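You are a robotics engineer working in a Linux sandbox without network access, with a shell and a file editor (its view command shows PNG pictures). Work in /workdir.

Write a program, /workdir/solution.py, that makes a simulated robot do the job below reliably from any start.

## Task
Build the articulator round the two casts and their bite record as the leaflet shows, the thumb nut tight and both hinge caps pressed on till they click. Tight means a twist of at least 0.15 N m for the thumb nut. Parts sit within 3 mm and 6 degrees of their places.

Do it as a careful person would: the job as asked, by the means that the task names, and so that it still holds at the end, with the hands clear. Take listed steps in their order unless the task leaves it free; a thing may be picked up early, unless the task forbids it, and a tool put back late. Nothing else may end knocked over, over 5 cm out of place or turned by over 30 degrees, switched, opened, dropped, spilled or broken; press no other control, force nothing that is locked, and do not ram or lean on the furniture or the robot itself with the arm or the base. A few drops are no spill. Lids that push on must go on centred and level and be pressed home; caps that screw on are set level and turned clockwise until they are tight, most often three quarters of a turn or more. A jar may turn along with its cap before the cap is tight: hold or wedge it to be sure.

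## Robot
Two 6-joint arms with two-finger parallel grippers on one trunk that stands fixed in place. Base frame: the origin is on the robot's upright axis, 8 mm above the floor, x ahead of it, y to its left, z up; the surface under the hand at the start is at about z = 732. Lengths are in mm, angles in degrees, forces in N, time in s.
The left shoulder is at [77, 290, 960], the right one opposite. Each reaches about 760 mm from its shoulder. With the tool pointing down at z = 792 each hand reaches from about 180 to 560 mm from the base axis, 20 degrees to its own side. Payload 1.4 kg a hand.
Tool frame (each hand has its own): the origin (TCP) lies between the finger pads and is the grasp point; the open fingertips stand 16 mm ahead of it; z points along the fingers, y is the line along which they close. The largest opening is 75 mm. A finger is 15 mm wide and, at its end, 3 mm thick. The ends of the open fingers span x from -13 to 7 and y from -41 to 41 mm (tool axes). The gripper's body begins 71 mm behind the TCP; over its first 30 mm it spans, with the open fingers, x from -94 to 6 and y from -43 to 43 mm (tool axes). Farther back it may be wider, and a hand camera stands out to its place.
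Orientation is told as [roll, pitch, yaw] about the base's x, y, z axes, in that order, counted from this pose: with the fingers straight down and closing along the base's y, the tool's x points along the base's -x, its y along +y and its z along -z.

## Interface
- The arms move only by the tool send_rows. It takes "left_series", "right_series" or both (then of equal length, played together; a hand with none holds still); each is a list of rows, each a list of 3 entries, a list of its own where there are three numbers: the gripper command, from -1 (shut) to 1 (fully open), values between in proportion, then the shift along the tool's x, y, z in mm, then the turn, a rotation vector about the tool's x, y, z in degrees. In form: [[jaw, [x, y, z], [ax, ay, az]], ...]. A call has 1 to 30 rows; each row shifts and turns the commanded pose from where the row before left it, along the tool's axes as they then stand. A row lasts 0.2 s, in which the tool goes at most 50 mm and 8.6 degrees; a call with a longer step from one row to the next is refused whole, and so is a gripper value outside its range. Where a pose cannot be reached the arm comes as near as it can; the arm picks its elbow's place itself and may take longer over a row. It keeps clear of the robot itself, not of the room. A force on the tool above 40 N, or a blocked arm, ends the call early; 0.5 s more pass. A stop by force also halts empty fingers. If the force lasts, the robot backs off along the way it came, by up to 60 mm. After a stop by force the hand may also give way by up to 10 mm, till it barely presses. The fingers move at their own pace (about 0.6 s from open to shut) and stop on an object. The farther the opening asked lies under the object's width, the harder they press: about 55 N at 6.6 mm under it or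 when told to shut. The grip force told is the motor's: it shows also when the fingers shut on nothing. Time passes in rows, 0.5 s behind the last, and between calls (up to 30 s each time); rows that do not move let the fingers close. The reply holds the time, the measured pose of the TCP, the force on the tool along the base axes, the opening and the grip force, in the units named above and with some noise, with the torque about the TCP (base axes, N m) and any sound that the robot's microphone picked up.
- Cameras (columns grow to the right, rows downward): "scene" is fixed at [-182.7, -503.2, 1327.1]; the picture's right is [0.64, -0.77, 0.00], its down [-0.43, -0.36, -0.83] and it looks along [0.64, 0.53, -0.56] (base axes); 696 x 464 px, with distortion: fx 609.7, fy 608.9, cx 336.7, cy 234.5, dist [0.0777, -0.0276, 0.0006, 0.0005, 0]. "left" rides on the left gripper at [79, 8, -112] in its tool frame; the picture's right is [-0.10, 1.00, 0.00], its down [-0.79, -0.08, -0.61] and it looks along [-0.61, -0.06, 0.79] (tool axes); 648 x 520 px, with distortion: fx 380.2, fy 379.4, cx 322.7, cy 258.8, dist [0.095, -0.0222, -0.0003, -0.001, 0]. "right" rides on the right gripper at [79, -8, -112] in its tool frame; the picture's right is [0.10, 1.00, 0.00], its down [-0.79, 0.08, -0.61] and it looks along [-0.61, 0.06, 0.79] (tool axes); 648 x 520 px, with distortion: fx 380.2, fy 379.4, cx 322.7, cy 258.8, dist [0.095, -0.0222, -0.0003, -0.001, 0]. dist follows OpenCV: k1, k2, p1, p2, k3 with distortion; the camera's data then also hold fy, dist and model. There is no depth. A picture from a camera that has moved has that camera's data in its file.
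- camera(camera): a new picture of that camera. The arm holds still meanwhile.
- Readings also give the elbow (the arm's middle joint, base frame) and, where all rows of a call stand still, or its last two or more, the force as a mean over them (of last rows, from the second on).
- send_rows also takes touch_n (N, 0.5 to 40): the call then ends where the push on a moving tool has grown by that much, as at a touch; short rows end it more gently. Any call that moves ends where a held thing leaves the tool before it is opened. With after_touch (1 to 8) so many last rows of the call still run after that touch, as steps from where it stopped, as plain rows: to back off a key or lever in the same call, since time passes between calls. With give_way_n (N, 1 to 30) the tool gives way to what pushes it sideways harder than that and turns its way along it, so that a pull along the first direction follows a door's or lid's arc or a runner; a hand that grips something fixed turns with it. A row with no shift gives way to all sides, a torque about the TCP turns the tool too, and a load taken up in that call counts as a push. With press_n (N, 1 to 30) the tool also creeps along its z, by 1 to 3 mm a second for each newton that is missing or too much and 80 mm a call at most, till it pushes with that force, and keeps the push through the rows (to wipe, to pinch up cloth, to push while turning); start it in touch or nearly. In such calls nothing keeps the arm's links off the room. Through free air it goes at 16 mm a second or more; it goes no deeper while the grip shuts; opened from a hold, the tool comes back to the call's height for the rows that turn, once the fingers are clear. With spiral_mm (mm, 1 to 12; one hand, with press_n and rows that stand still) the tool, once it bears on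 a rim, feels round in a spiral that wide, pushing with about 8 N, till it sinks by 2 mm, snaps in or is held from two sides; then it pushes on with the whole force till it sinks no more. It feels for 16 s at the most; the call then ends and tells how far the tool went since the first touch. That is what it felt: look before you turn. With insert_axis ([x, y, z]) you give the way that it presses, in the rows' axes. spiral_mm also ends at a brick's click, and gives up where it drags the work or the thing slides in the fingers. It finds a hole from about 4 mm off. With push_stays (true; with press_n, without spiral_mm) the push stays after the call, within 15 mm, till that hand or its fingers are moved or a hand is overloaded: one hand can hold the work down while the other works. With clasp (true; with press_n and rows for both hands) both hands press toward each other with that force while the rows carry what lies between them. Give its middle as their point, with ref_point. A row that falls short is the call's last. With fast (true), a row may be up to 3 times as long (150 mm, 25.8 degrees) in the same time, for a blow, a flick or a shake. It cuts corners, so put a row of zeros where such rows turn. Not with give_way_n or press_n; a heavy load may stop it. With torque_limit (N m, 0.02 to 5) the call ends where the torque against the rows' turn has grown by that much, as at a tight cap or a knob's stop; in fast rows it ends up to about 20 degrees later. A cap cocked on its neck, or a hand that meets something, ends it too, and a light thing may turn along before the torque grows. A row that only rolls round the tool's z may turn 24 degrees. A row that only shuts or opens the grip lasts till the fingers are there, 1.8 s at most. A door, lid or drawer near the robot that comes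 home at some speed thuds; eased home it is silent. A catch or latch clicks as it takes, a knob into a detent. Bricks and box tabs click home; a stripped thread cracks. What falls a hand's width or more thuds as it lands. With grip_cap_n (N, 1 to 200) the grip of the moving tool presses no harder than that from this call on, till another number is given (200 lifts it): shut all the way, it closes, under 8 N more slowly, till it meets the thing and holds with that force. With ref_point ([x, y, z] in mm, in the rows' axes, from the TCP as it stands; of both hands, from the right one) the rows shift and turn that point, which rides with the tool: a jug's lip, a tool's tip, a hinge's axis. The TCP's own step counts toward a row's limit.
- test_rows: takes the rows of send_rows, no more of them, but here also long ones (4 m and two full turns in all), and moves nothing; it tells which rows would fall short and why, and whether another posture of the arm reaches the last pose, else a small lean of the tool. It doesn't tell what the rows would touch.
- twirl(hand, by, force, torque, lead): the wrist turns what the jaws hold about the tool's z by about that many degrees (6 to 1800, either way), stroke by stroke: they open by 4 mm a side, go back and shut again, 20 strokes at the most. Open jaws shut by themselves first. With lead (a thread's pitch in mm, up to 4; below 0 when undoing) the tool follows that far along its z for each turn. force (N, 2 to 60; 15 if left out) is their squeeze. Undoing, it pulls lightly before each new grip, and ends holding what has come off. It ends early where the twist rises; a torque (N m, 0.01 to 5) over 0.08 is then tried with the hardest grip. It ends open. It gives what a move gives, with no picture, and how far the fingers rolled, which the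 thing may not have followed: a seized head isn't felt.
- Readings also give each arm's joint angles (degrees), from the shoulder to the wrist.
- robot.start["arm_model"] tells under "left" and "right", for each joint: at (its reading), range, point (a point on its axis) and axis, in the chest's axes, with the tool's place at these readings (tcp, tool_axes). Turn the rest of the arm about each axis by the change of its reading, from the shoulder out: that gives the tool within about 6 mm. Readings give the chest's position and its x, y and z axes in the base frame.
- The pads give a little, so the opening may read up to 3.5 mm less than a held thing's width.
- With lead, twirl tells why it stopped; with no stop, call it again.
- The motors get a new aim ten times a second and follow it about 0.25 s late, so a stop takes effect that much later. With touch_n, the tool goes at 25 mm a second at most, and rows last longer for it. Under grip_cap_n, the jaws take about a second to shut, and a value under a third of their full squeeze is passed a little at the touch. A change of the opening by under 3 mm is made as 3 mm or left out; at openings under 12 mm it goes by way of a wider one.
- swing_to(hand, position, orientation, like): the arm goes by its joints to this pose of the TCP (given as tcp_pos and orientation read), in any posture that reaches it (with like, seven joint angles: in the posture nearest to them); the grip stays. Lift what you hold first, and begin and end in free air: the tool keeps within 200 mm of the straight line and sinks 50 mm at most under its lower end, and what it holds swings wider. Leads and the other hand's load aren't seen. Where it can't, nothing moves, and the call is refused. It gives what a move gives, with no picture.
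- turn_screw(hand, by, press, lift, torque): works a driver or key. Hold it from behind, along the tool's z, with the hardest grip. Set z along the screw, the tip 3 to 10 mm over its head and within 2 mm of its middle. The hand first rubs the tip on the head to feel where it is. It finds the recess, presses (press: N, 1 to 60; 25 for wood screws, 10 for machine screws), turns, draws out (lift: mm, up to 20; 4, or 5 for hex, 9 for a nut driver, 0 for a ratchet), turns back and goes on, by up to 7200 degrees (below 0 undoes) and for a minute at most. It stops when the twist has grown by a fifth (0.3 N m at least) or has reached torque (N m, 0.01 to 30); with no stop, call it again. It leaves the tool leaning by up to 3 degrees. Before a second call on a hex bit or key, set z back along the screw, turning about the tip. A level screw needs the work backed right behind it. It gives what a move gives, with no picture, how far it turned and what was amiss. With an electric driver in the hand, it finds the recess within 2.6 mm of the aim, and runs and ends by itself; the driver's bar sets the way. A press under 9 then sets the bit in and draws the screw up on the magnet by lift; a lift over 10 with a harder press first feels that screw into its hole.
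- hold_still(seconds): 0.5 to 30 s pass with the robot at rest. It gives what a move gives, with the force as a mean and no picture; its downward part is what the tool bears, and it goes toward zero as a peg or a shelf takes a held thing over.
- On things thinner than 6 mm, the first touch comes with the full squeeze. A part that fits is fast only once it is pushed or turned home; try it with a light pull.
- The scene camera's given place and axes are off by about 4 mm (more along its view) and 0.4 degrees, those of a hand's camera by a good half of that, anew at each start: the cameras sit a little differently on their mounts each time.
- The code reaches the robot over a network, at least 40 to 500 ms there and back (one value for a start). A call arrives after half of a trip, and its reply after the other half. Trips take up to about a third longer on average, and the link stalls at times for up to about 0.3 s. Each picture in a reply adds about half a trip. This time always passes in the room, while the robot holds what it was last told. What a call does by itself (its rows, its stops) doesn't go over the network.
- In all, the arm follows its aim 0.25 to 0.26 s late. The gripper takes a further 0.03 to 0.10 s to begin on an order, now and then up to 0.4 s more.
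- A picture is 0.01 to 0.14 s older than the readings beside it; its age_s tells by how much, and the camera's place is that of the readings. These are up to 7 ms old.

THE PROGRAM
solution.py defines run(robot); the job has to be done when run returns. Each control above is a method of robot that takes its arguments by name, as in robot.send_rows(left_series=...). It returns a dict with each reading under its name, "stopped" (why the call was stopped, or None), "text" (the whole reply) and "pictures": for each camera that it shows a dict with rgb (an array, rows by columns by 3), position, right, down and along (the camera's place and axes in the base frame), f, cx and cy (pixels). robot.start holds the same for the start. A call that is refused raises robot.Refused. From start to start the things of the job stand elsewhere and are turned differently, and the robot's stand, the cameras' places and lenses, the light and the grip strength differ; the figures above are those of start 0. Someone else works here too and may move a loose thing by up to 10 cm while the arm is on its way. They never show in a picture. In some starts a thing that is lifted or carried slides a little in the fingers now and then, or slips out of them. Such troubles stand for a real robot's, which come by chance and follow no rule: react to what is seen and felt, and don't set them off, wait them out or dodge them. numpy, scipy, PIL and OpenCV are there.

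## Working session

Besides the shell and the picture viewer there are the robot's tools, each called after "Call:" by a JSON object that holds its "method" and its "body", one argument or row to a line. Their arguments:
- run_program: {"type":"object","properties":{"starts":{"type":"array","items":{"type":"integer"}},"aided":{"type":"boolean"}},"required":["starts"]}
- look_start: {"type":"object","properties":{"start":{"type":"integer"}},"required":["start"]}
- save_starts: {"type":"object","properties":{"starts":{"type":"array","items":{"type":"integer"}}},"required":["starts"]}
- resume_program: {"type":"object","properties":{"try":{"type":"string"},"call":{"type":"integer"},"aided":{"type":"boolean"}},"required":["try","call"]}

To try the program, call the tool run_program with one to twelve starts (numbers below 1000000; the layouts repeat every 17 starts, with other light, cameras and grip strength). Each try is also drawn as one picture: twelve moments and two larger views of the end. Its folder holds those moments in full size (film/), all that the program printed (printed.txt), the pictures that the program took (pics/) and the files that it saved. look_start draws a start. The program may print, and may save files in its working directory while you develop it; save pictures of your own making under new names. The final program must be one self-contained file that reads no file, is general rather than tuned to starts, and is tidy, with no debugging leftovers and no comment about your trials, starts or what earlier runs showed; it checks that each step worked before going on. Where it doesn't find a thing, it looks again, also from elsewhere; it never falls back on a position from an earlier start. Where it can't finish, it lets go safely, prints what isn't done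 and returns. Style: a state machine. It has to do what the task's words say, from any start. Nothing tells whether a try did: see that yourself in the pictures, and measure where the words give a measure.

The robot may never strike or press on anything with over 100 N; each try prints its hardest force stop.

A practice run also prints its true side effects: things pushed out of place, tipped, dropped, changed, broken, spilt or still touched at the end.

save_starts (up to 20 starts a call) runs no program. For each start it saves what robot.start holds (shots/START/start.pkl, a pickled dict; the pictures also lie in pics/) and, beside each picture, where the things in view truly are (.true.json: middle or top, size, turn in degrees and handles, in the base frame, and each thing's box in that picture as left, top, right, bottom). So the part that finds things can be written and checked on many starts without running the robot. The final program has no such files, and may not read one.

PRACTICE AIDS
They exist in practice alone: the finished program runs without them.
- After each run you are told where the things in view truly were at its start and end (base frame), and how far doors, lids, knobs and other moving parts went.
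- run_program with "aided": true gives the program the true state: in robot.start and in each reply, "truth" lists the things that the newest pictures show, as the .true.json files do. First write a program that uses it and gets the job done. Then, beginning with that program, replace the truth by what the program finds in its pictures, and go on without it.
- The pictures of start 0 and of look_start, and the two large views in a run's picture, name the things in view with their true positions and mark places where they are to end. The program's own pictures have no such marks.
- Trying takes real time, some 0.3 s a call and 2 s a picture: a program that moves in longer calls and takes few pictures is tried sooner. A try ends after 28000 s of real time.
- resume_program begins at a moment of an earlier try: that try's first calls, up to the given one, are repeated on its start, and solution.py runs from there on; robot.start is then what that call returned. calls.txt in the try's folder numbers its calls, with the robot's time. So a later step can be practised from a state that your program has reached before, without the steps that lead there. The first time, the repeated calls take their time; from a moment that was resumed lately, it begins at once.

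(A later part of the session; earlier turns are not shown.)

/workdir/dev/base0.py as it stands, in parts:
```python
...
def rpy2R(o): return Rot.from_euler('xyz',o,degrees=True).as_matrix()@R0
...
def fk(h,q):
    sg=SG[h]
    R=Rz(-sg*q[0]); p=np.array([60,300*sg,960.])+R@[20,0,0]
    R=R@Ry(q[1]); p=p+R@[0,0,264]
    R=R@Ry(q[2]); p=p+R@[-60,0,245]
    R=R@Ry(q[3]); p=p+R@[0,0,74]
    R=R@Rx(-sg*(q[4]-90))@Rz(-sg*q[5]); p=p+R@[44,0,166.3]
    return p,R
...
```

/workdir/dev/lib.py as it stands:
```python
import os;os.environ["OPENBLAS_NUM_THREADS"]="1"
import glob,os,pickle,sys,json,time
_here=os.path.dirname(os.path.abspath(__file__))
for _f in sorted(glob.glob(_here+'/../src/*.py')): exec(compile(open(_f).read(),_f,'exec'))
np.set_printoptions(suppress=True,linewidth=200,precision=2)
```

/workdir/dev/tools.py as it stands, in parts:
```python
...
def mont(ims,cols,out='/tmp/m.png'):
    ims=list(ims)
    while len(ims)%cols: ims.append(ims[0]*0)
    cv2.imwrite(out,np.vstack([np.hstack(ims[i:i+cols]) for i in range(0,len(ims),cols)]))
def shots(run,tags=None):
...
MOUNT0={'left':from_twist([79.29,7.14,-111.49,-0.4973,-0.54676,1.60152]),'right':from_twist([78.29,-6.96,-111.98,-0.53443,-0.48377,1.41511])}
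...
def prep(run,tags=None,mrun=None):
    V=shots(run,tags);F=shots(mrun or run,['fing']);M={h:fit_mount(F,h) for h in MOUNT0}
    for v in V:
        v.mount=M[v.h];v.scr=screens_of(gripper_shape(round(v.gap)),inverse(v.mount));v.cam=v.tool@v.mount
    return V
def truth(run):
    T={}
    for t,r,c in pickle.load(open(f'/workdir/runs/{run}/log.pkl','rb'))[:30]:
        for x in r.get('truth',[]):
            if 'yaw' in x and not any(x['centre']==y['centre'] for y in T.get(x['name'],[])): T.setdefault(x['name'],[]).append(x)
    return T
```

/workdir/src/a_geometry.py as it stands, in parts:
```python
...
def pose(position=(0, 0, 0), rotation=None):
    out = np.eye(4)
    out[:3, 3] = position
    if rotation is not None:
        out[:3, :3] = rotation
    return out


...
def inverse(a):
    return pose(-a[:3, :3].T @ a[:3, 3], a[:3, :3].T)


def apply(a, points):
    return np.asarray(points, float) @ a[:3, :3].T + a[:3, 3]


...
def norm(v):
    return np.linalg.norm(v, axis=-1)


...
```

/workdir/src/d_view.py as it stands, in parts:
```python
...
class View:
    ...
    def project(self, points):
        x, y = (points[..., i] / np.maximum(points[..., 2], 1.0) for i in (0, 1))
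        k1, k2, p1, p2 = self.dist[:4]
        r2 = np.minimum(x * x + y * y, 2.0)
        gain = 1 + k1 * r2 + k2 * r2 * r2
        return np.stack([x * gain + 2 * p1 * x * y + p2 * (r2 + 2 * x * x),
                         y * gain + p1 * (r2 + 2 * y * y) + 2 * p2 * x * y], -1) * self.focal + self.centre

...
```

```bash
cd /workdir; cat dev/fit_frame.py dev/fit_arm.py; ls ex5 | tr '\n' ' '; head -20 /tmp/ov.txt; ls shots/0 shots/0/pics; python3 -c "
import json;print(json.dumps(json.load(open('shots/0/pics/000_scene.true.json')))[:2500])"
```

```text
from tools import *
def build(P,_=None):
    s=Shape(3);r=P['r']
    s.prism(rectangle(P['bx'],84,74),P['z0'],28,r,foot=.7).prism(rectangle(P['mx'],P['bx']+1,P['my']),P['z0'],P['mz'],r,foot=.7).prism(rectangle(-84,P['mx']+1,P['ny']),P['z0'],P['nz'],r,foot=.7)
    s.hole(rectangle(P['px']-P['pl'],P['px']+P['pl'],P['pw']),P['hz'],0,.3).hole(circle(P['tr'],P['tx']),P['hz'],0,.3)
    for sg in(1,-1): s.hole(rectangle(P['sx']-P['sl'],P['sx']+P['sl'],P['sw'],sg*P['sy']),P['sz'],0,.3)
    return s
P=dict(r=.7,bx=48,mx=-26,my=33,mz=18,ny=20,nz=14,px=10,pl=20,pw=15,tr=10,tx=-62,sx=66,sl=8,sw=6,sy=55)
P={k:v+.0123 for k,v in P.items()}
if os.path.exists('frameP.json'): P={**dict(z0=2.01,hz=17.5,sz=27.5),**json.load(open('frameP.json'))}
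obs=[];S=build(P)
for r in sys.argv[1:]:
    t=truth(r)['articulator frame'][0];F=upright(*t['centre'][:2],t['foot_top_z'][0],t['yaw']+90)
    for v in prep(r,['cal']):
        g=inverse(v.cam)@F;L=v.image.mean(2);dark=(L<0.45*np.percentile(L[:200],70)).astype(np.float32)
        f=search(v,S,[from_twist([0,0,0,0,0,a])@g for a in(-.06,0,.06)],v.scr,70,dark)
        del v.edge_maps
        if not f: continue
        fit=Fit(v,S,f[0][1],spread(15,4),v.scr,10)
        if fit.seen>.4 and f[0][0]>.5: obs.append(dict(views=[(v,None,v.scr)],at=fit.at,guess=g,doubt=spread(30,6),F=F))
P=shape_ba(build,P,{'*':3,'r':.3},obs[::2],iters=(3,2,2,1.5,1,.7,.7,.7),bias_sig=float(os.environ.get('B',1e-3)));S=build(P)
json.dump(P,open('frameP.json','w'))
out=[]
for o in obs:
    v=o['views'][0][0];f=Fit(v,S,o['at'],spread(30,6),v.scr,6);o['fit']=f
    out.append(dict(run=v.run,h=v.h,i=v.i,tool=v.tool,q=v.q,qprev=v.qprev,mount=v.mount,at=f.at,H=f.information,score=f.score,seen=f.seen,F=o['F']))
pickle.dump(out,open('framefits.pkl','wb'))
print(np.percentile([o['score'] for o in out],[0,5,25,50,100]))
mont([draw(o['views'][0][0],[(S,o['fit'].at,o['views'][0][2])],2,(300,250),label='%.2f %.2f'%(o['fit'].score,o['fit'].seen)) for o in obs[::len(obs)//6+1]],3)
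from tools import *
from scipy.optimize import least_squares
D=[d for d in pickle.load(open('framefits.pkl','rb')) if d['score']>.8]
def fk(h,q): return pose(*base0.fk(h,q))
def levers(q):
    a=np.radians(np.cumsum(q[1:4]));l1=264*np.sin(a[0]);l2=245*np.sin(a[1])-60*np.cos(a[1]);l3=130*np.sin(a[2])
    return np.array([0,(1.3*l1+l2+l3*.6)/500,(l2+l3*.6)/250,l3/130,np.sin(np.radians(q[4]-90))*-np.cos(a[2]),0])
N=48
def model(d,x):
    dq=x[6:12]+x[12:18]*d['lev']+x[18:24]*np.sign(d['q']-d['qprev'])+x[36:42]*np.sin(np.radians(d['q']-Q0))+x[42:48]*(np.cos(np.radians(d['q']-Q0))-1)
    S=lambda t:from_twist(np.r_[t[:3],np.radians(t[3:])])
    T=fk(d['h'],d['q']+dq)
    if abs(x[30:36]).max()>1e-12 and SEP: T[:3,3]=fk(d['h'],d['q']+dq+x[30:36])[:3,3]
    return S(x[24:30])@T@d['c']@S(x[:6])
Q0=np.array([30,30,90,50,90,0])
for d in D: d['c']=inverse(fk(d['h'],d['q']))@d['tool'];d['lev']=levers(d['q'])
B=[1]*3+[.2]*3+[3]*6+[.4]*6+[.1]*6
for name,sig in(('base',B+[10]*3+[0]*21),('sep',B+[0]*6+[3]*6+[0]*12),('ecc',B+[0]*12+[2]*12)):
  print(name);SEP=name=='sep'
  for run in sorted(set(d['run'] for d in D)):
    DD=[d for d in D if d['run']==run]
    s=np.r_[sig,sig,[.3]*4];on=s>0
    def X(y):
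        x=np.zeros(len(s));x[on]=y*s[on];return x
    def errs(x):
        return [to_twist(inverse(d['at'])@inverse(model(d,x[:N] if d['h']=='left' else x[N:2*N])@d['mount'])@d['F']@upright(*x[2*N:])) for d in DD]
    W=[np.linalg.cholesky(np.linalg.inv(np.linalg.inv(d['H'])+spread(.5,.1))).T for d in DD]
    r=least_squares(lambda y:np.r_[np.concatenate([w@e for w,e in zip(W,errs(X(y)))]),y],np.zeros(on.sum()),loss='soft_l1',f_scale=2,max_nfev=12)
    x=X(r.x);e=np.array(errs(x));print(' ',run,'rms',e[:,:3].std(0),np.degrees(e[:,3:]).std(0),'cost %.0f'%r.cost)
    for y in(x[:N],x[N:2*N]): print('     ',y[:3],y[6:12],y[13:17],y[24:][on[24:N]])
articarm_105r.png articarm_107r.png articarm_109r.png articarm_111r.png biterec_068l.png biterec_070l.png biterec_072l.png biterec_074l.png fingefin_152r.png fingefin_154r.png fingefin_156r.png fingefin_159r.png fingefin_161r.png forkpos_125r.png forkpos_127r.png forkpos_129r.png framefra_028l.png framefra_030l.png framefra_032l.png framefra_034l.png framefra_036l.png framefra_038l.png framefra_040l.png framefra_042l.png framefra_044l.png greencas_048l.png greencas_050l.png greencas_052l.png greencas_054l.png hingecap_115r.png hingecap_117r.png hingecap_119r.png hingecap_121r.png incispin_133r.png incispin_135r.png incispin_137r.png incispin_139r.png incistab_058l.png incistab_060l.png incistab_062l.png incistab_064l.png leaflea_003l.png leaflea_005l.png leaflea_007l.png leaflea_009l.png leaflea_011l.png leaflea_013l.png leaflea_015l.png leaflea_017l.png leaflea_019l.png leaflea_021l.png leaflea_023l.png leaflea_025l.png mountpla_078l.png mountpla_080l.png mountpla_082l.png mountpla_084l.png standsta_142r.png standsta_144r.png standsta_146r.png standsta_148r.png startsta_000l.png startsta_000r.png startsta_000s.png thumbnut_098r.png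 thumbnut_100r.png thumbnut_102r.png yelloyel_087l.png yelloyel_089l.png yelloyel_091l.png yelloyel_093l.png START 0 [-182.7 -503.2 1327.1] (464, 696, 3) 609.7 (520, 648, 3) 380.2 [302.3, 135.3, 954.1] [316.4, -102.0, 953.4] [0.3, -0.1, 959.9]
   articulator arm        [400.0, -92.0, 738.0] [134.0, 150.0, 12.0] -83.0 0 [732.0, 744.0] 
   articulator frame      [402.0, 94.0, 746.0] [148.0, 168.0, 28.0] -90.0 0 [732.0, 760.0] 
   articulator leaflet    [653.0, 95.0, 865.0] [420.0, 193.0, 265.0] -90.0 0 [732.0, 998.0] 
   bite record            [508.0, 323.0, 738.0] [63.0, 48.0, 11.0] 77.0 0 [732.0, 743.0] 
   fork post              [534.0, -262.0, 799.0] [18.0, 22.0, 114.0] -102.0 0 [742.0, 856.0] 
   fork post              [555.0, -164.0, 799.0] [18.0, 22.0, 114.0] -102.0 0 [742.0, 856.0] 
   green upper cast       [317.0, 241.0, 763.0] [58.0, 57.0, 60.0] -35.0 0 [732.0, 793.0] 
   hinge cap              [283.0, -275.0, 740.0] [27.0, 27.0, 15.0] 169.0 0 [732.0, 747.0] 
   hinge cap              [350.0, -237.0, 740.0] [27.0, 27.0, 15.0] 122.0 0 [732.0, 747.0] 
   incisal pin            [545.0, -215.0, 795.0] [18.0, 18.0, 114.0] -102.0 2 [737.0, 852.0] 
   incisal table          [336.0, 327.0, 743.0] [30.0, 30.0, 22.0] -77.0 0 [732.0, 754.0] 
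   mounting plate         [498.0, 230.0, 742.0] [54.0, 54.0, 20.0] -176.0 0 [732.0, 752.0] 
   post stand             [545.0, -213.0, 747.0] [150.0, 50.0, 30.0] -102.0 0 [732.0, 762.0] 
   thumb nut              [278.0, -18.0, 739.0] [24.0, 24.0, 14.0] 134.0 0 [732.0, 746.0] 
   yellow lower cast      [255.0, 137.0, 752.0] [58.0, 57.0, 40.0] 17.0 0 [732.0, 772.0] 
START 1 [ -16.4  789.7 1228. ] (464, 696, 3) 608.5 (520, 648, 3) 380.2 [258.4, 80.5, 984.5] [312.8, -109.2, 959.8] [0.1, 0.2, 960.1]
   articulator arm        [428.0, -171.0, 744.0] [134.0, 150.0, 12.0] 179.0 0 [738.0, 750.0] 
   articulator frame      [462.0, 57.0, 752.0] [148.0, 168.0, 28.0] -90.0 0 [738.0, 766.0] 
   articulator leaflet    [711.0, 57.0, 871.0] [420.0, 193.0, 265.0] -90.0 0 [738.0, 1003.0] 
shots/0:
pics
start.pkl

shots/0/pics:
000_left.json
000_left.png
000_left.true.json
000_right.json
000_right.png
000_right.true.json
000_scene.json
000_scene.png
000_scene.true.json
{"time_s": 0.0, "things": [{"name": "incisal table", "centre": [336.0, 327.0, 743.0], "size": [30.0, 30.0, 22.0], "yaw": -77.0, "tilt": 0, "foot_top_z": [732.0, 754.0], "box": [160, 206, 179, 223]}, {"name": "mounting plate", "centre": [498.0, 230.0, 742.0], "size": [54.0, 54.0, 20.0], "yaw": -176.0, "tilt": 0, "foot_top_z": [732.0, 752.0], "box": [253, 184, 293, 209]}, {"name": "yellow lower cast", "centre": [255.0, 137.0, 752.0], "size": [58.0, 57.0, 40.0], "yaw": 17.0, "tilt": 0, "foot_top_z": [732.0, 772.0], "box": [183, 253, 223, 289]}, {"name": "bite record", "centre": [508.0, 323.0, 738.0], "size": [63.0, 48.0, 11.0], "yaw": 77.0, "tilt": 0, "foot_top_z": [732.0, 743.0], "box": [225, 174, 257, 195]}, {"name": "green upper cast", "centre": [317.0, 241.0, 763.0], "size": [58.0, 57.0, 60.0], "yaw": -35.0, "tilt": 0, "foot_top_z":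 [732.0, 793.0], "box": [172, 212, 210, 249]}, {"name": "fork post", "centre": [555.0, -164.0, 799.0], "size": [18.0, 22.0, 114.0], "yaw": -102.0, "tilt": 0, "foot_top_z": [742.0, 856.0], "box": [467, 200, 491, 259]}, {"name": "fork post", "centre": [534.0, -262.0, 799.0], "size": [18.0, 22.0, 114.0], "yaw": -102.0, "tilt": 0, "foot_top_z": [742.0, 856.0], "box": [519, 229, 548, 291]}, {"name": "articulator arm", "centre": [400.0, -92.0, 738.0], "size": [134.0, 150.0, 12.0], "yaw": -83.0, "tilt": 0, "foot_top_z": [732.0, 744.0], "box": [378, 259, 440, 305]}, {"name": "incisal pin", "centre": [545.0, -215.0, 795.0], "size": [18.0, 18.0, 114.0], "yaw": -102.0, "tilt": 2, "foot_top_z": [737.0, 852.0], "box": [498, 217, 519, 271]}, {"name": "hinge cap", "centre": [350.0, -237.0, 740.0], "size": [27.0, 27.0, 15.0], "yaw": 122.0, "tilt": 0, "foot_top_z": [732.0, 747.0], "box": [433, 348, 456, 371]}, {"name": "hinge cap", "centre": [283.0, -275.0, 740.0], "size": [27.0, 27.0, 15.0], "yaw": 169.0, "tilt": 0, "foot_top_z": [732.0, 747.0], "box": [430, 391, 455, 418]}, {"name": "thumb nut", "centre": [278.0, -18.0, 739.0], "size": [24.0, 24.0, 14.0], "yaw": 134.0, "tilt": 0, "foot_top_z": [732.0, 746.0], "box": [278, 307, 295, 325]}, {"name": "articulator frame", "centre": [402.0, 94.0, 746.0], "size": [148.0, 168.0, 28.0], "yaw": -90.0, "tilt": 0, "foot_top_z": [732.0, 760.0], "box": [244, 204, 312, 278]}, {"name": "post stand", "centre": [545.0, -213.0, 747.0], "size": [150.0, 50.0, 30.0], "yaw": -102.0, "tilt": 0, "foot_top_z": [732.0, 762.0], "box": [451, 245, 553, 316]}, {"name": "articulator leaflet", "centre": [653.0, 95.0, 865.0]
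```

View /workdir/start0/pics/000_scene.png

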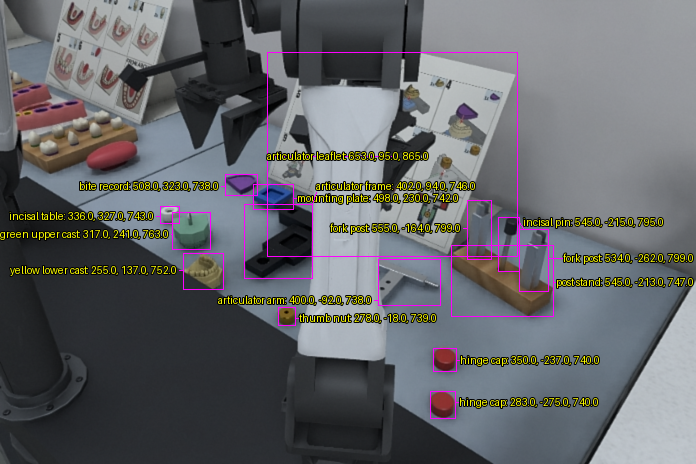

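```bash
cd /workdir/dev; cat > closeups.py <<'E'
from tools import *
T=truth('005_start0')
names={'green upper cast':'green upper cast','yellow':'yellow lower cast','incisal table':'incisal table','bite record':'bite record','mounting plate':'mounting plate','thumb nut':'thumb nut','articulator arm':'articulator arm','hinge cap':'hinge cap','fork post':'fork post','incisal pin':'incisal pin','stand':'post stand'}
ims=[];W=int(sys.argv[1]);sc=float(sys.argv[2])
for tag in sys.argv[3:]:
    for v in prep('005_start0',[tag],'007_start0'):
        c=min((v.project(apply(inverse(v.cam),t['centre'])) for t in T[names[tag]]),key=lambda p:norm(p-[320,130]))
        x0=int(np.clip(c[0]-W/2,0,648-W));y0=int(np.clip(c[1]-W/2,0,520-W))
        im=(255*(v.rgb[y0:y0+W,x0:x0+W,::-1]/255.)**.7).astype(np.uint8)[::-1,::-1]
        im=cv2.resize(im,None,fx=sc,fy=sc,interpolation=cv2.INTER_CUBIC);cv2.putText(im,str(v.i),(3,14),0,.5,(0,255,255));ims.append(im)
mont(ims,4)
E
python3 closeups.py 250 1.8 'green upper cast' yellow 'bite record'
```

```text
(no output)
```

View /tmp/m.png

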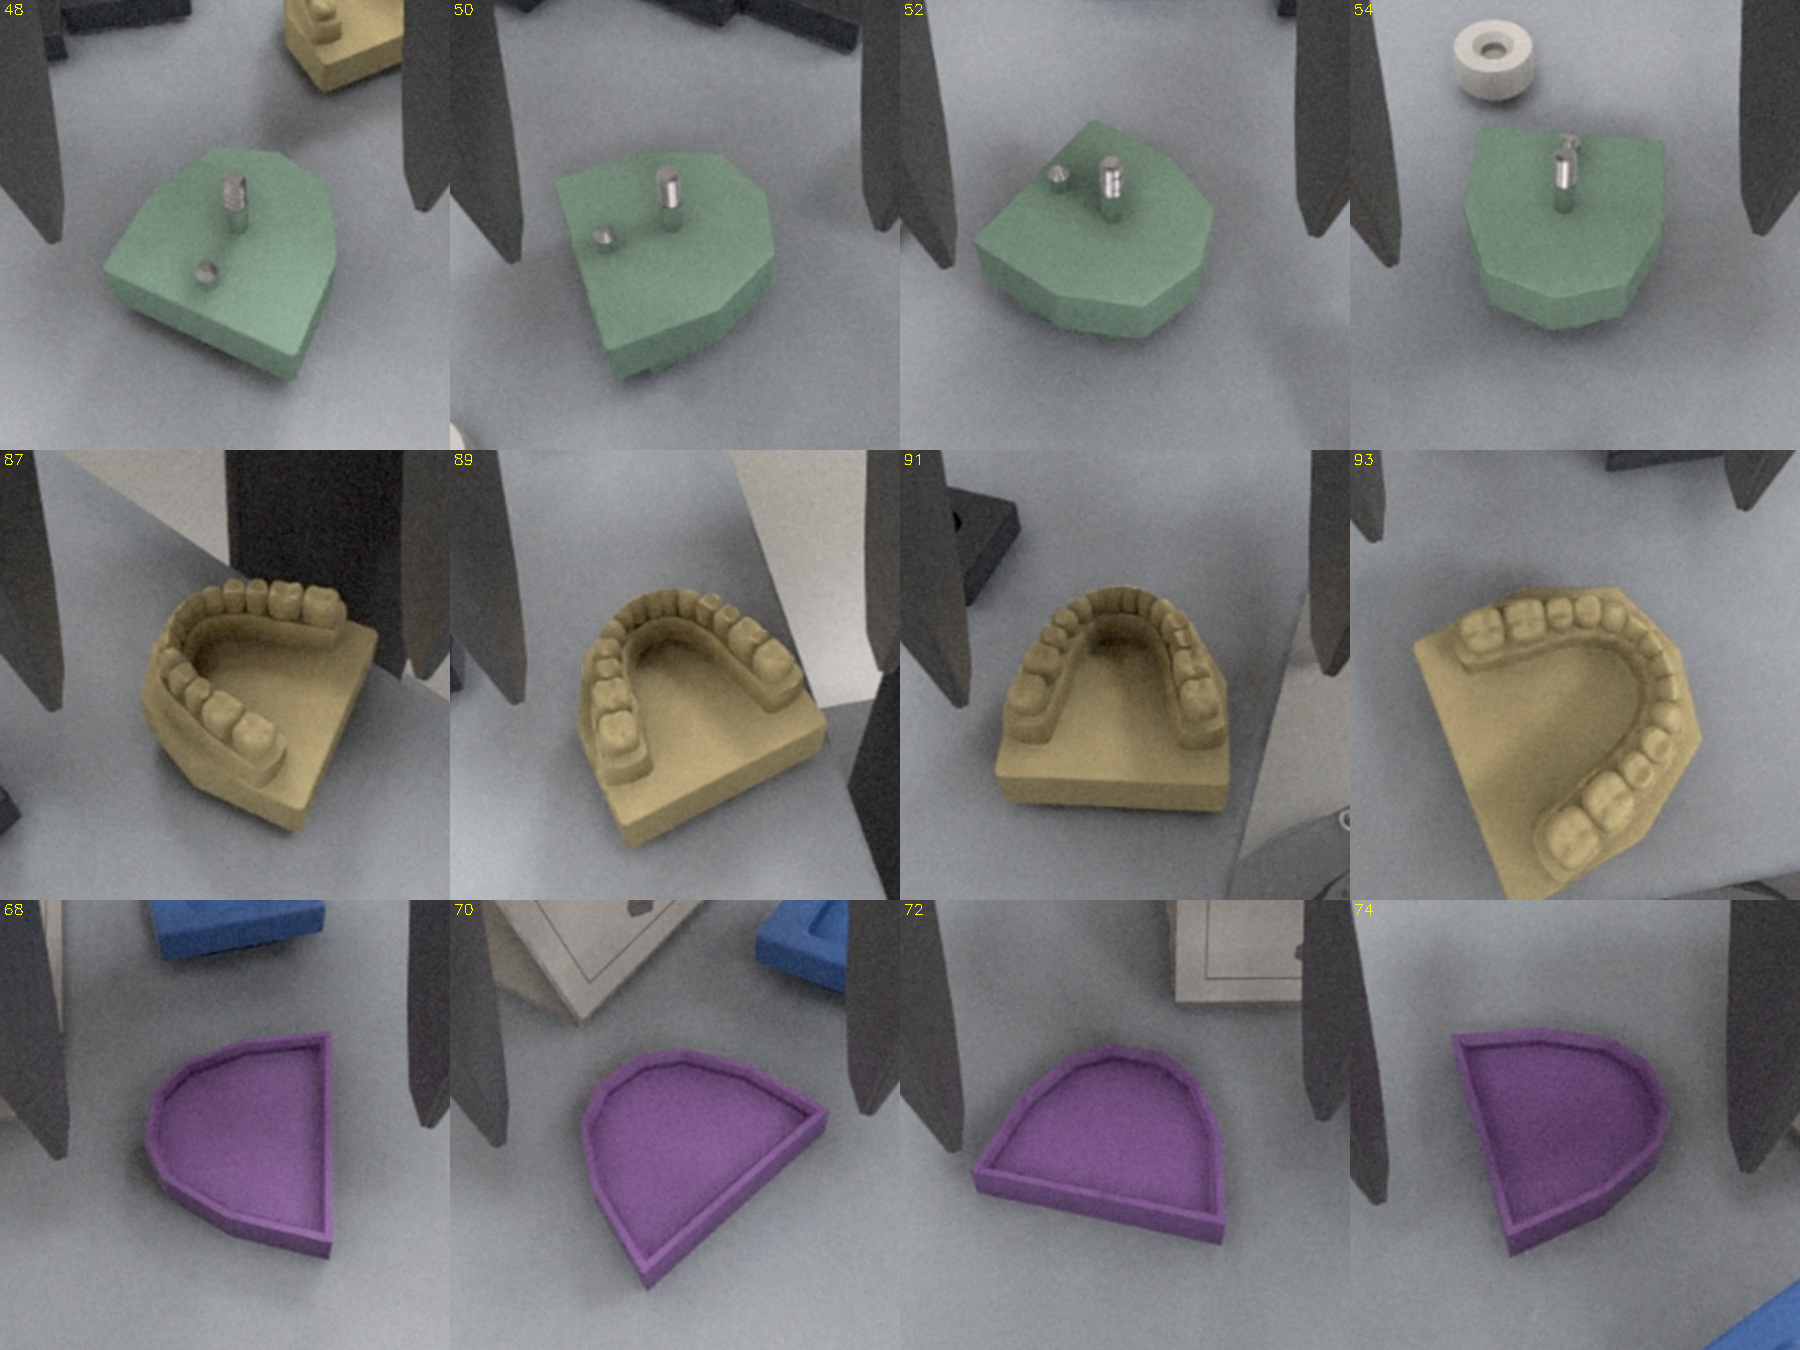

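```bash
cd /workdir/dev; python3 closeups.py 170 2.2 'incisal table' 'mounting plate' 'thumb nut' 'hinge cap'; cp /tmp/m.png /tmp/m1.png; python3 closeups.py 420 1.1 'articulator arm' 'incisal pin' stand; cp /tmp/m.png /tmp/m2.png
```

```text
(no output)
```

View /tmp/m1.png

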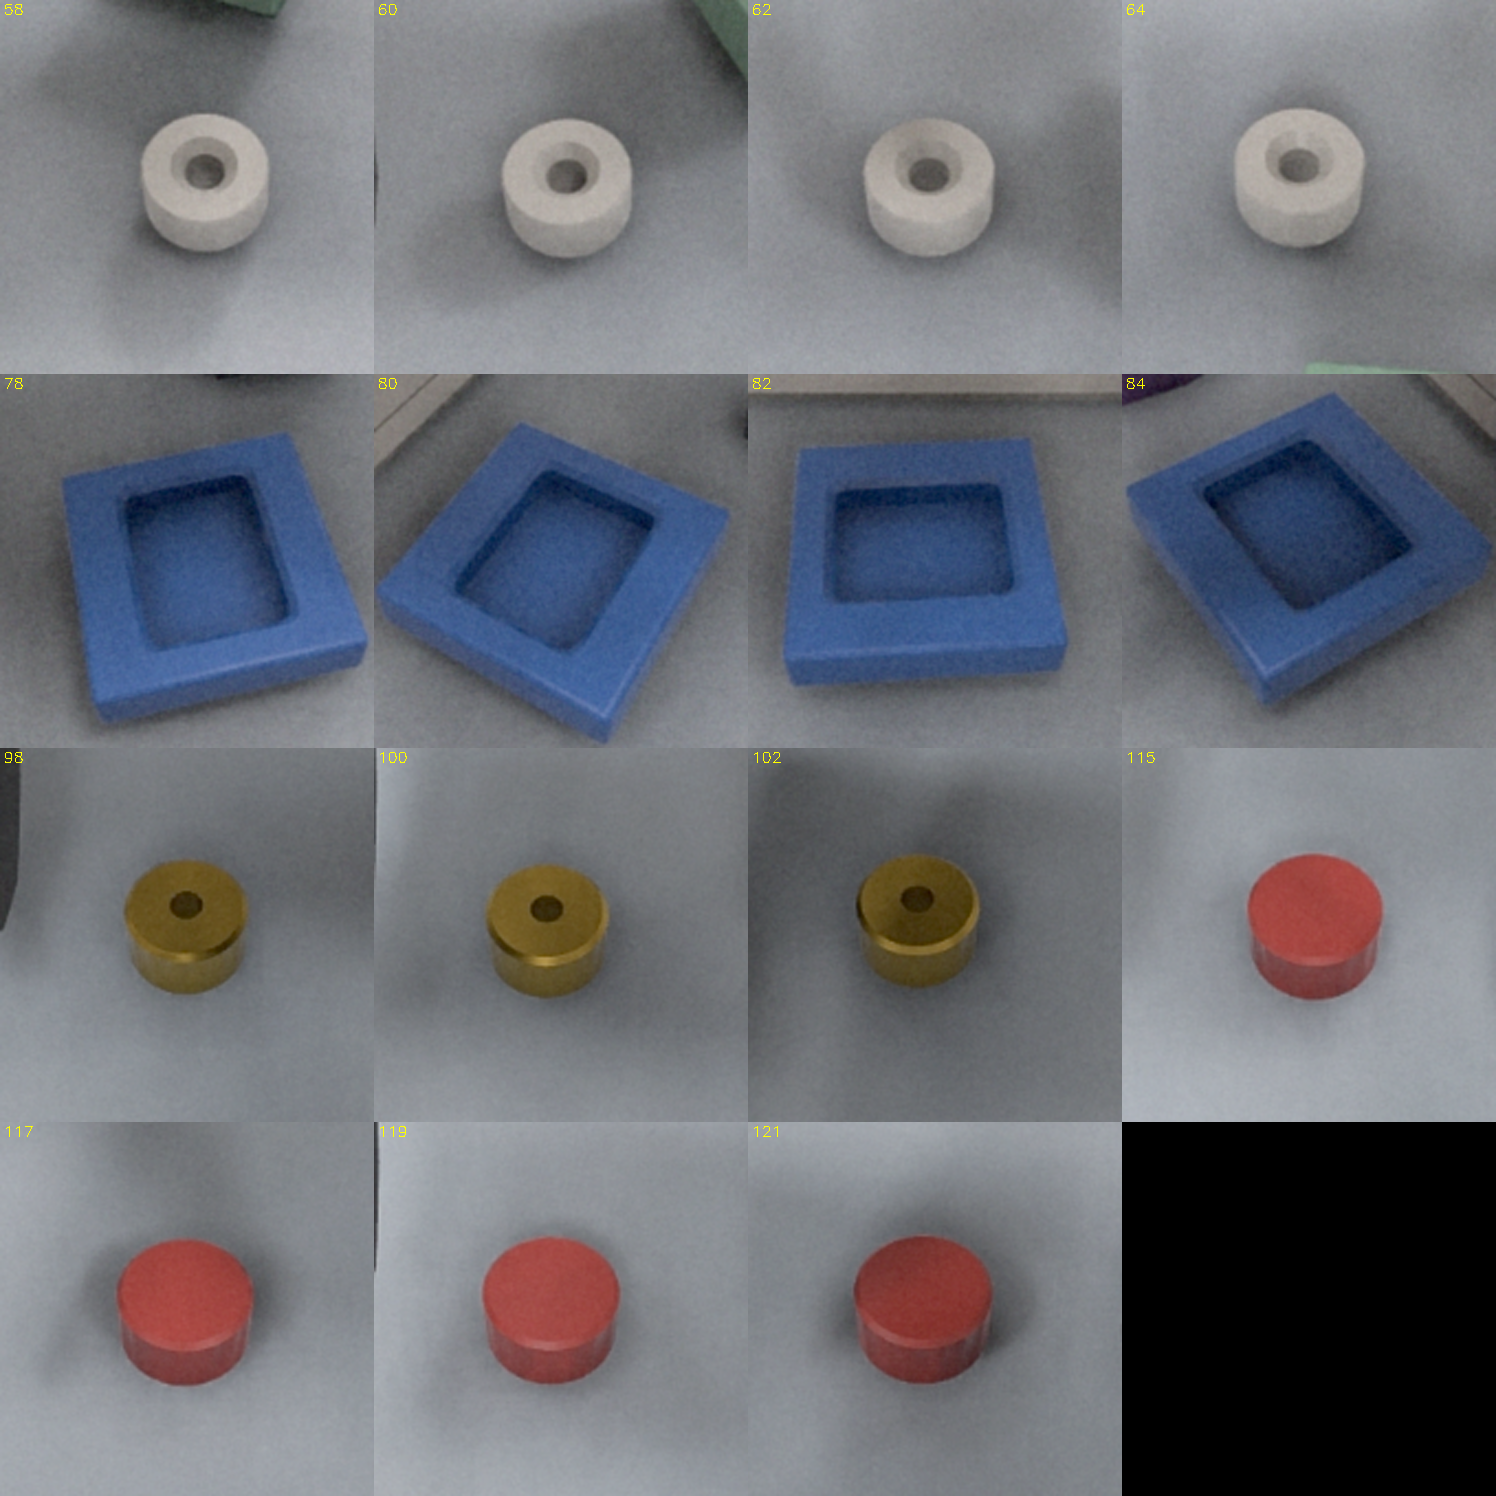

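View /tmp/m2.png

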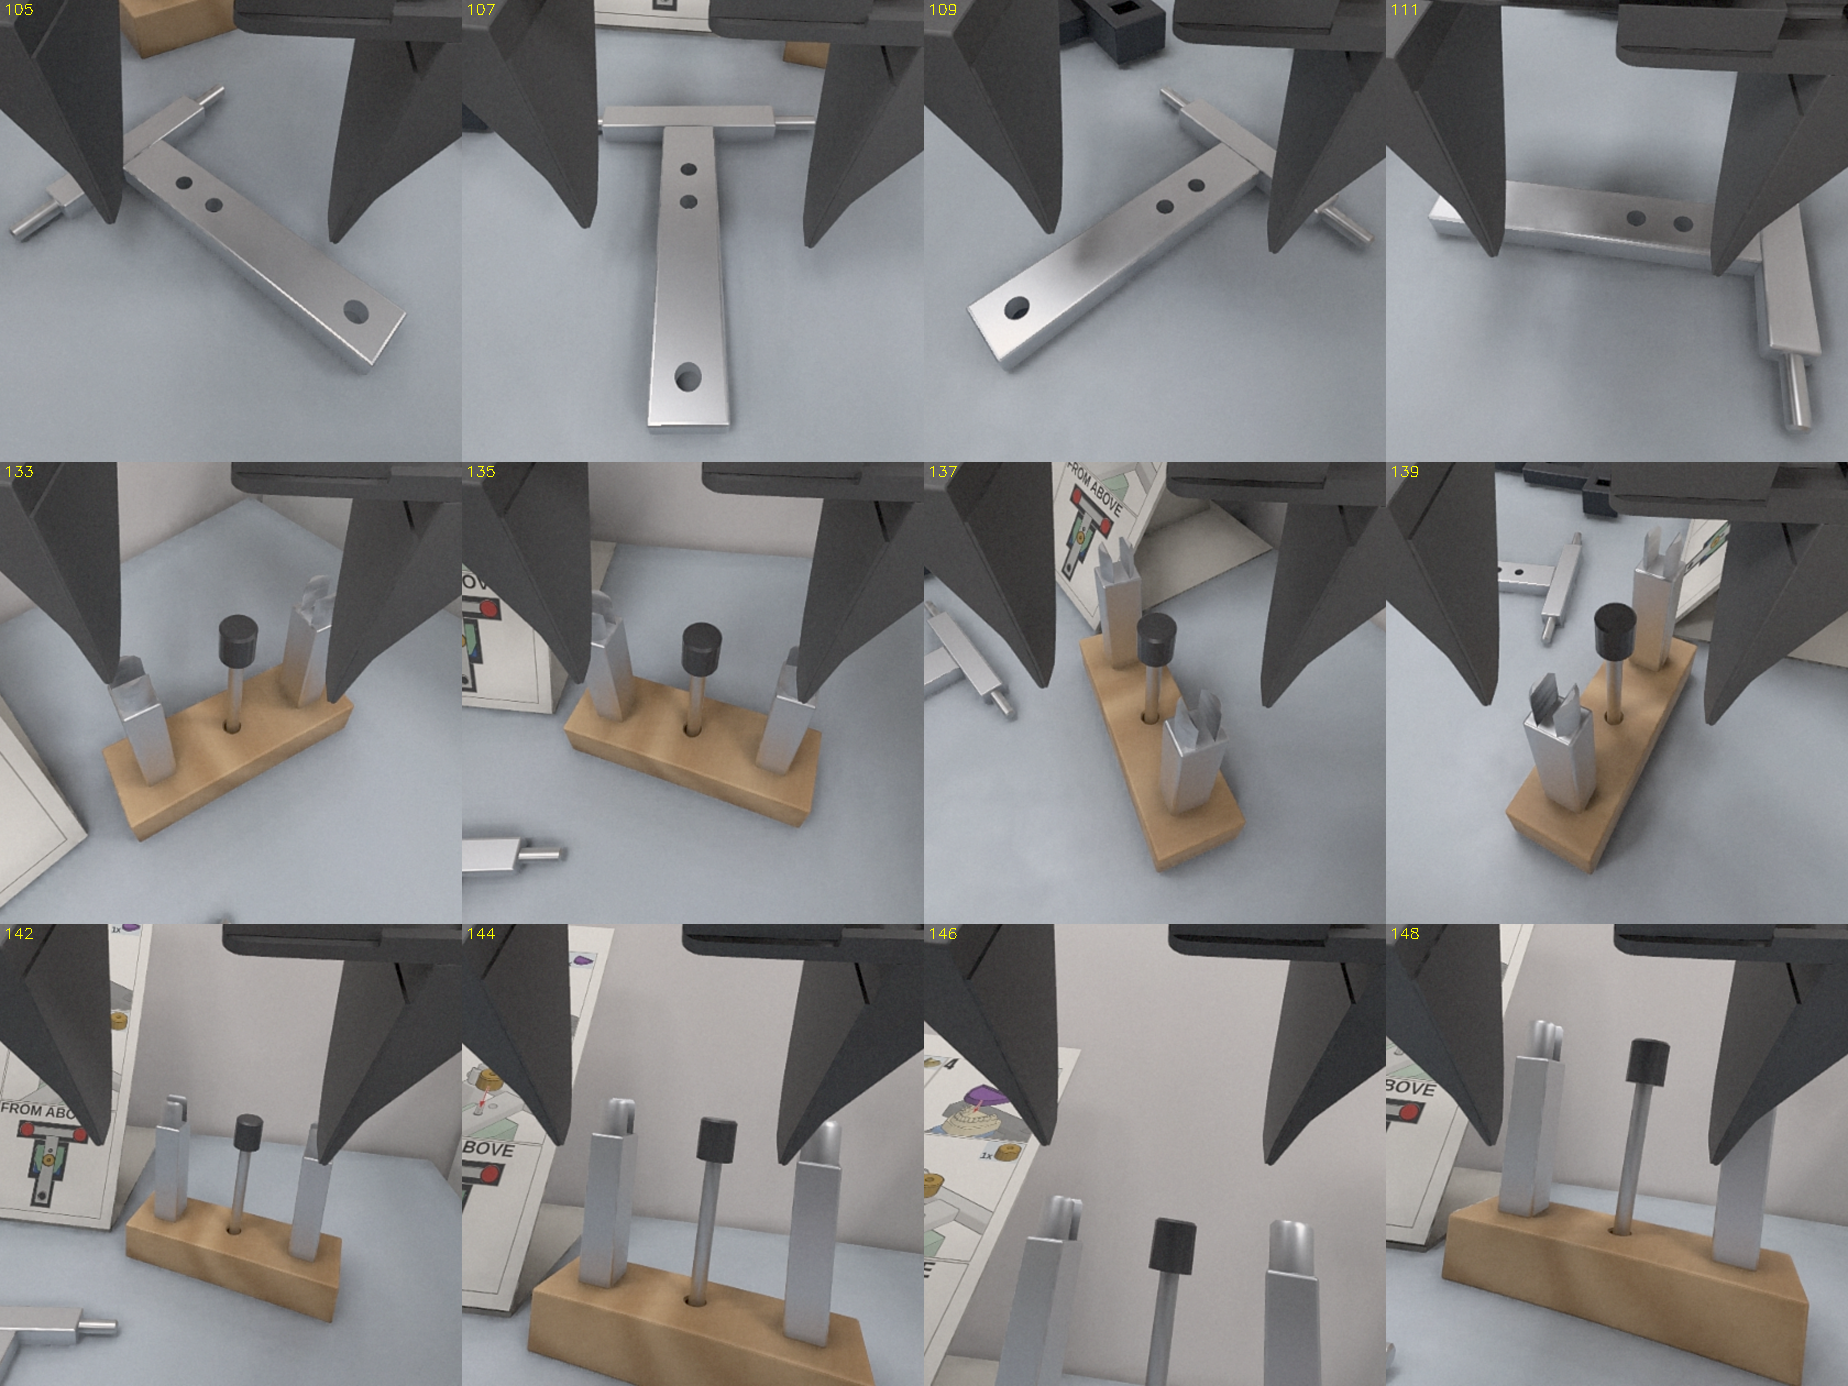

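```bash
cd /workdir/dev; python3 - <<'E'
from tools import *
V={v.i:v for v in shots('005_start0')}
ims=[]
for i,(cx,cy) in {125:(0,0),127:(0,0),129:(0,0),139:(0,0)}.items():
    v=V[i];v.cam=v.tool@MOUNT0['right']
    c=min((v.project(apply(inverse(v.cam),[x,y,835.])) for x,y in((534,-262),(555,-164))),key=lambda p:norm(p-[320,130]))
    W=130;x0=int(np.clip(c[0]-W/2,0,648-W));y0=int(np.clip(c[1]-W/2,0,520-W))
    ims.append(cv2.resize(v.rgb[y0:y0+W,x0:x0+W,::-1][::-1,::-1],None,fx=3.2,fy=3.2,interpolation=cv2.INTER_CUBIC))
mont(ims,4)
E
```

```text
(no output)
```

View /tmp/m.png

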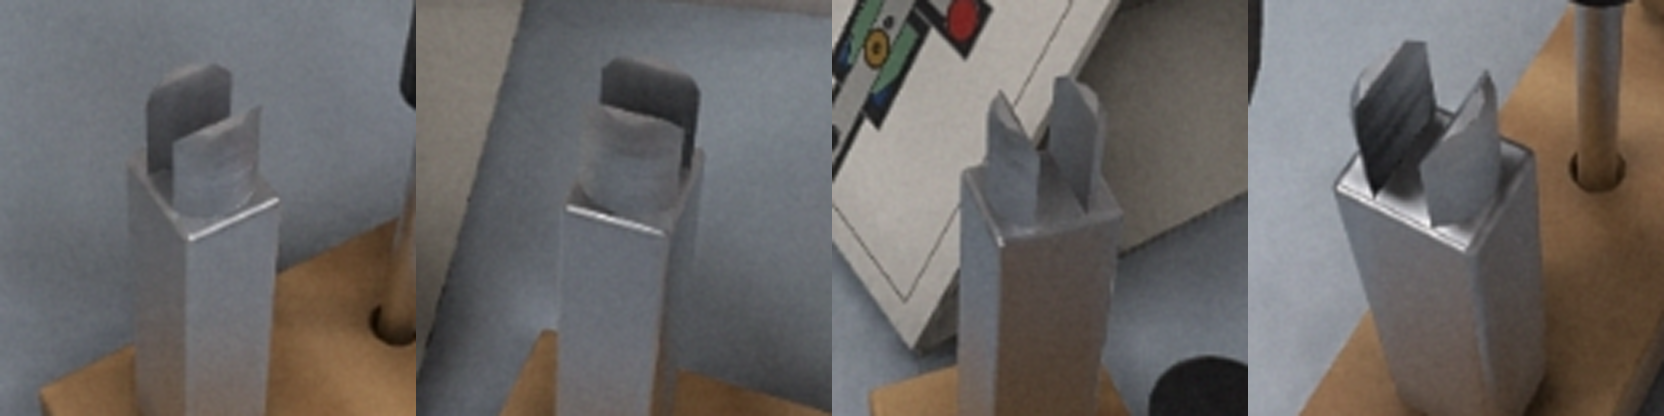

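```bash
cd /workdir; cat > src/e_kinematics.py <<'E'
# ---------------------------------------------------------------------------
# The arms' kinematics
# ---------------------------------------------------------------------------

SIDE = {"left": 1, "right": -1}
SHOULDER = np.array([60.0, 300.0, 960.0])
SHOULDER_OFFSET, UPPER_ARM, FOREARM, ELBOW_OFFSET, WRIST = 20.0, 264.0, 245.0, 60.0, 74.0
TOOL = np.array([44.0, 0.0, 166.3])
JOINT_LOW = np.array([-140, -20, 24, -84, 8, -114])
JOINT_HIGH = np.array([160, 112, 150, 84, 172, 114])


def chain(hand, joints):
    """A point on each joint's axis, the axes, and the tool's pose."""
    side = SIDE[hand]
    turned = rot("z", -side * joints[0])
    upper, fore, wrist = (turned @ rot("y", angle) for angle in np.cumsum(joints[1:4]))
    tool = wrist @ rot("x", -side * (joints[4] - 90)) @ rot("z", -side * joints[5])
    points = np.cumsum([SHOULDER * [1, side, 1], SHOULDER_OFFSET * turned[:, 0], UPPER_ARM * upper[:, 2],
                        fore @ [-ELBOW_OFFSET, 0, FOREARM], WRIST * wrist[:, 2], np.zeros(3)], 0)
    axes = np.array([-side * UP, *[turned[:, 1]] * 3, -side * wrist[:, 0], -side * tool[:, 2]])
    return points, axes, pose(points[5] + tool @ TOOL, tool)


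def forward(hand, joints):
    return chain(hand, joints)[2]


def backward(hand, tool):
    """The joint angles for a pose of the tool; out of reach, the elbow comes out past its limit."""
    side = SIDE[hand]
    x, y, z = tool[:3, 3] - tool[:3, :3] @ TOOL - SHOULDER * [1, side, 1]
    heading = np.arctan2(y, x)
    local = rot("z", -np.degrees(heading)) @ tool[:3, :3]
    pitch = np.arctan2(local[0, 2], local[2, 2]) % (2 * np.pi)
    out, up = np.hypot(x, y) - SHOULDER_OFFSET - WRIST * np.sin(pitch), z - WRIST * np.cos(pitch)
    fore = np.hypot(FOREARM, ELBOW_OFFSET)
    bend = np.arccos(min(1.0, max(-1.0, (out ** 2 + up ** 2 - UPPER_ARM ** 2 - fore ** 2) / (2 * UPPER_ARM * fore))))
    shoulder = np.arctan2(out, up) - np.arctan2(fore * np.sin(bend), UPPER_ARM + fore * np.cos(bend))
    elbow = bend + np.arctan2(ELBOW_OFFSET, FOREARM)
    return np.degrees([-side * heading, shoulder, elbow, pitch - shoulder - elbow,
                       np.pi / 2 + side * np.arcsin(min(1.0, max(-1.0, local[1, 2]))),
                       -side * np.arctan2(local[1, 0], local[1, 1])])


def leeway(joints):
    return min((joints - JOINT_LOW).min(), (JOINT_HIGH - joints).min())


def levers(joints):
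    """How much of the arm's own weight bends each joint, roughly from -1 to 1."""
    upper, fore, wrist = np.radians(np.cumsum(joints[1:4]))
    beyond_elbow = FOREARM * np.sin(fore) - ELBOW_OFFSET * np.cos(fore) + WRIST * np.sin(wrist)
    return np.array([0, (1.3 * UPPER_ARM * np.sin(upper) + beyond_elbow) / 500, beyond_elbow / 250, np.sin(wrist),
                     np.cos(np.radians(joints[4])) * np.cos(wrist), 0])


def joint_torques(hand, joints, force, point):
    """N m at each joint for the tool to exert a force at a point."""
    points, axes, _ = chain(hand, joints)
    return (np.cross(point - points, force) * axes).sum(1) / 1000


E
cd dev; python3 - <<'E'
from tools import *
for h in SIDE:
    q=np.array([20,30,80,50,100,40.])
    print(np.abs(forward(h,q)-pose(*base0.fk(h,q))).max(),backward(h,forward(h,q)))
# stiffness from logs: joint torque from force reading vs (cmd-q)
for run in sorted(glob.glob('../runs/*/log.pkl')):
    L=pickle.load(open(run,'rb'));A=[];B=[]
    for t,r,c in L:
        if c is None or 'left_tcp_pos' not in r: continue
        if 'reach' in r['text'] or 'stopped in row' in r['text']: break
        for h in SIDE:
            T=pose(r[h+'_tcp_pos'],base0.rpy2R(r[h+'_orientation']));q=backward(h,T);qc=backward(h,pose(*c[h]))
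            F=np.array(r.get(h+'_mean force',r[h+'_ft_force']),float);M=np.array(r[h+'_torque'])
            tau=joint_torques(h,q,F,T[:3,3])+chain(h,q)[1]@M
            A.append(qc-q);B.append(tau)
    A=np.array(A);B=np.array(B)
    if len(A)<10: continue
    print(run,len(A),'K',np.array([-np.polyfit(np.radians(A[:,j]),B[:,j],1)[0] for j in range(6)]),'corr',np.array([np.corrcoef(A[:,j],B[:,j])[0,1] for j in range(6)]),'max',np.abs(A).max(0))
E
grep -v -E "articulator|bite|fork|cast|hinge|incisal|mounting|post stand|thumb|START" /tmp/ov.txt | awk '{$1=$1};1' | cut -c1-100 | head -20
```

```text
1.6653345369377348e-16 [ 20.  30.  80.  50. 100.  40.]
1.6653345369377348e-16 [ 20.  30.  80.  50. 100.  40.]
disinfectant spray bottle [575.0, -615.0, 1029.0] [99.0, 52.0, 225.0] -97.0 0 [917.0, 1141.0]
disinfectant spray bottle [563.0, -548.0, 1023.0] [99.0, 52.0, 225.0] -91.0 0 [911.0, 1136.0]
disinfectant spray bottle trigger [563.0, -517.0, 1091.0] None None None None {'handles': [[563.0, -
disinfectant spray bottle [547.0, -648.0, 1020.0] [99.0, 52.0, 225.0] -90.0 0 [907.0, 1132.0]
disinfectant spray bottle trigger [548.0, -618.0, 1088.0] None None None None {'handles': [[548.0, -
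disinfectant spray bottle [613.0, -578.0, 1014.0] [99.0, 52.0, 225.0] -86.0 0 [901.0, 1126.0]
disinfectant spray bottle [546.0, -623.0, 1028.0] [99.0, 52.0, 225.0] -94.0 0 [916.0, 1140.0]
disinfectant spray bottle trigger [548.0, -592.0, 1096.0] None None None None {'handles': [[549.0, -
disinfectant spray bottle [522.0, -561.0, 1021.0] [99.0, 52.0, 225.0] -91.0 0 [909.0, 1133.0]
disinfectant spray bottle trigger [522.0, -531.0, 1089.0] None None None None {'handles': [[523.0, -
disinfectant spray bottle [581.0, -513.0, 1023.0] [99.0, 52.0, 225.0] -89.0 0 [911.0, 1136.0]
disinfectant spray bottle trigger [581.0, -482.0, 1091.0] None None None None {'handles': [[581.0, -
model molar [362.0, 722.0, 770.0] [32.0, 30.0, 47.0] -89.0 0 [747.0, 794.0]
model tongue [440.0, 631.0, 762.0] [53.0, 107.0, 42.0] -89.0 0 [741.0, 783.0]
disinfectant spray bottle [532.0, -478.0, 1017.0] [99.0, 52.0, 225.0] -91.0 0 [905.0, 1130.0]
disinfectant spray bottle trigger [533.0, -447.0, 1085.0] None None None None {'handles': [[533.0, -
disinfectant spray bottle [527.0, -507.0, 1020.0] [99.0, 52.0, 225.0] -93.0 0 [908.0, 1132.0]
disinfectant spray bottle trigger [528.0, -476.0, 1088.0] None None None None {'handles': [[529.0, -
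model canine [471.0, 684.0, 778.0] [20.0, 23.0, 55.0] -90.0 0 [750.0, 805.0]
model incisor [419.0, 684.0, 776.0] [16.0, 19.0, 52.0] -90.0 0 [750.0, 802.0]Traceback (most recent call last):
  File "<stdin>", line 8, in <module>
ValueError: not enough values to unpack (expected 3, got 2)
```

```bash
cd /workdir/dev; python3 - <<'E'
from tools import *
for run in sorted(glob.glob('../runs/*/log.pkl')):
    L=pickle.load(open(run,'rb'));A=[];B=[]
    if len(L[0])<3: continue
    for t,r,c in L:
        if c is None or 'left_tcp_pos' not in r: continue
        if 'reach' in r['text'] or 'stopped in row' in r['text']: break
        for h in SIDE:
            T=pose(r[h+'_tcp_pos'],base0.rpy2R(r[h+'_orientation']));q=backward(h,T);qc=backward(h,pose(*c[h]))
            F=np.array(r[h+'_ft_force'],float);M=np.array(r[h+'_torque'])
            tau=joint_torques(h,q,F,T[:3,3])+chain(h,q)[1]@M
            A.append(qc-q);B.append(tau)
    A=np.array(A);B=np.array(B)
    if len(A)<10: continue
    print(run,len(A),'K',np.array([-np.polyfit(np.radians(A[:,j]),B[:,j],1)[0] for j in range(6)]),'corr',np.array([np.corrcoef(A[:,j],B[:,j])[0,1] for j in range(6)]),'max',np.abs(A).max(0))
print([k for k in r.keys()])
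E
```

```text
../runs/005_start0/log.pkl 186 K [  7.49  -8.19  43.59 -24.17   2.74   1.06] corr [-0.26  0.32 -0.7   0.5  -0.19 -0.2 ] max [0.96 2.03 2.5  1.74 1.33 1.79]
../runs/006_start0/log.pkl 48 K [  0.67   1.84 -27.    -2.32   8.32   0.15] corr [-0.32 -0.49  0.74  0.57 -0.24 -0.34] max [15.47 19.35  3.22 15.9   0.47 14.07]
../runs/007_start0/log.pkl 182 K [ 50.76 -17.53  53.53  16.02   5.97   4.83] corr [-0.83  0.72 -0.82 -0.4  -0.54 -0.54] max [2.7  2.33 2.72 4.43 3.75 3.32]
../runs/007_start1/log.pkl 114 K [  0.61 -17.39  48.01  -1.46   0.65   3.21] corr [-0.02  0.83 -0.85  0.03 -0.08 -0.39] max [0.98 1.99 2.61 1.76 1.15 1.35]
../runs/007_start12/log.pkl 96 K [  3.03 -13.88  38.12 -10.3   -1.44   3.9 ] corr [-0.08  0.82 -0.83  0.21  0.15 -0.49] max [0.61 3.1  5.04 2.67 1.06 1.06]
../runs/007_start4/log.pkl 112 K [  8.58 -11.08  41.14   5.45  -0.32   4.59] corr [-0.17  0.56 -0.76 -0.11  0.04 -0.59] max [0.46 1.97 2.16 1.59 1.02 1.23]
['stopped', 'text', 'clock', 'left_tcp_pos', 'left_orientation', 'left_ft_force', 'left_torque', 'left_finger_gap', 'left_grip_force', 'left_joint angles', 'left_elbow', 'right_tcp_pos', 'right_orientation', 'right_ft_force', 'right_torque', 'right_finger_gap', 'right_grip_force', 'right_joint angles', 'right_elbow', 'right hand out of reach, approached as far as the arm can', "right joints allow a turn about the tool's z of", 'chest position', 'chest axes', 'truth', 'pictures']
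```

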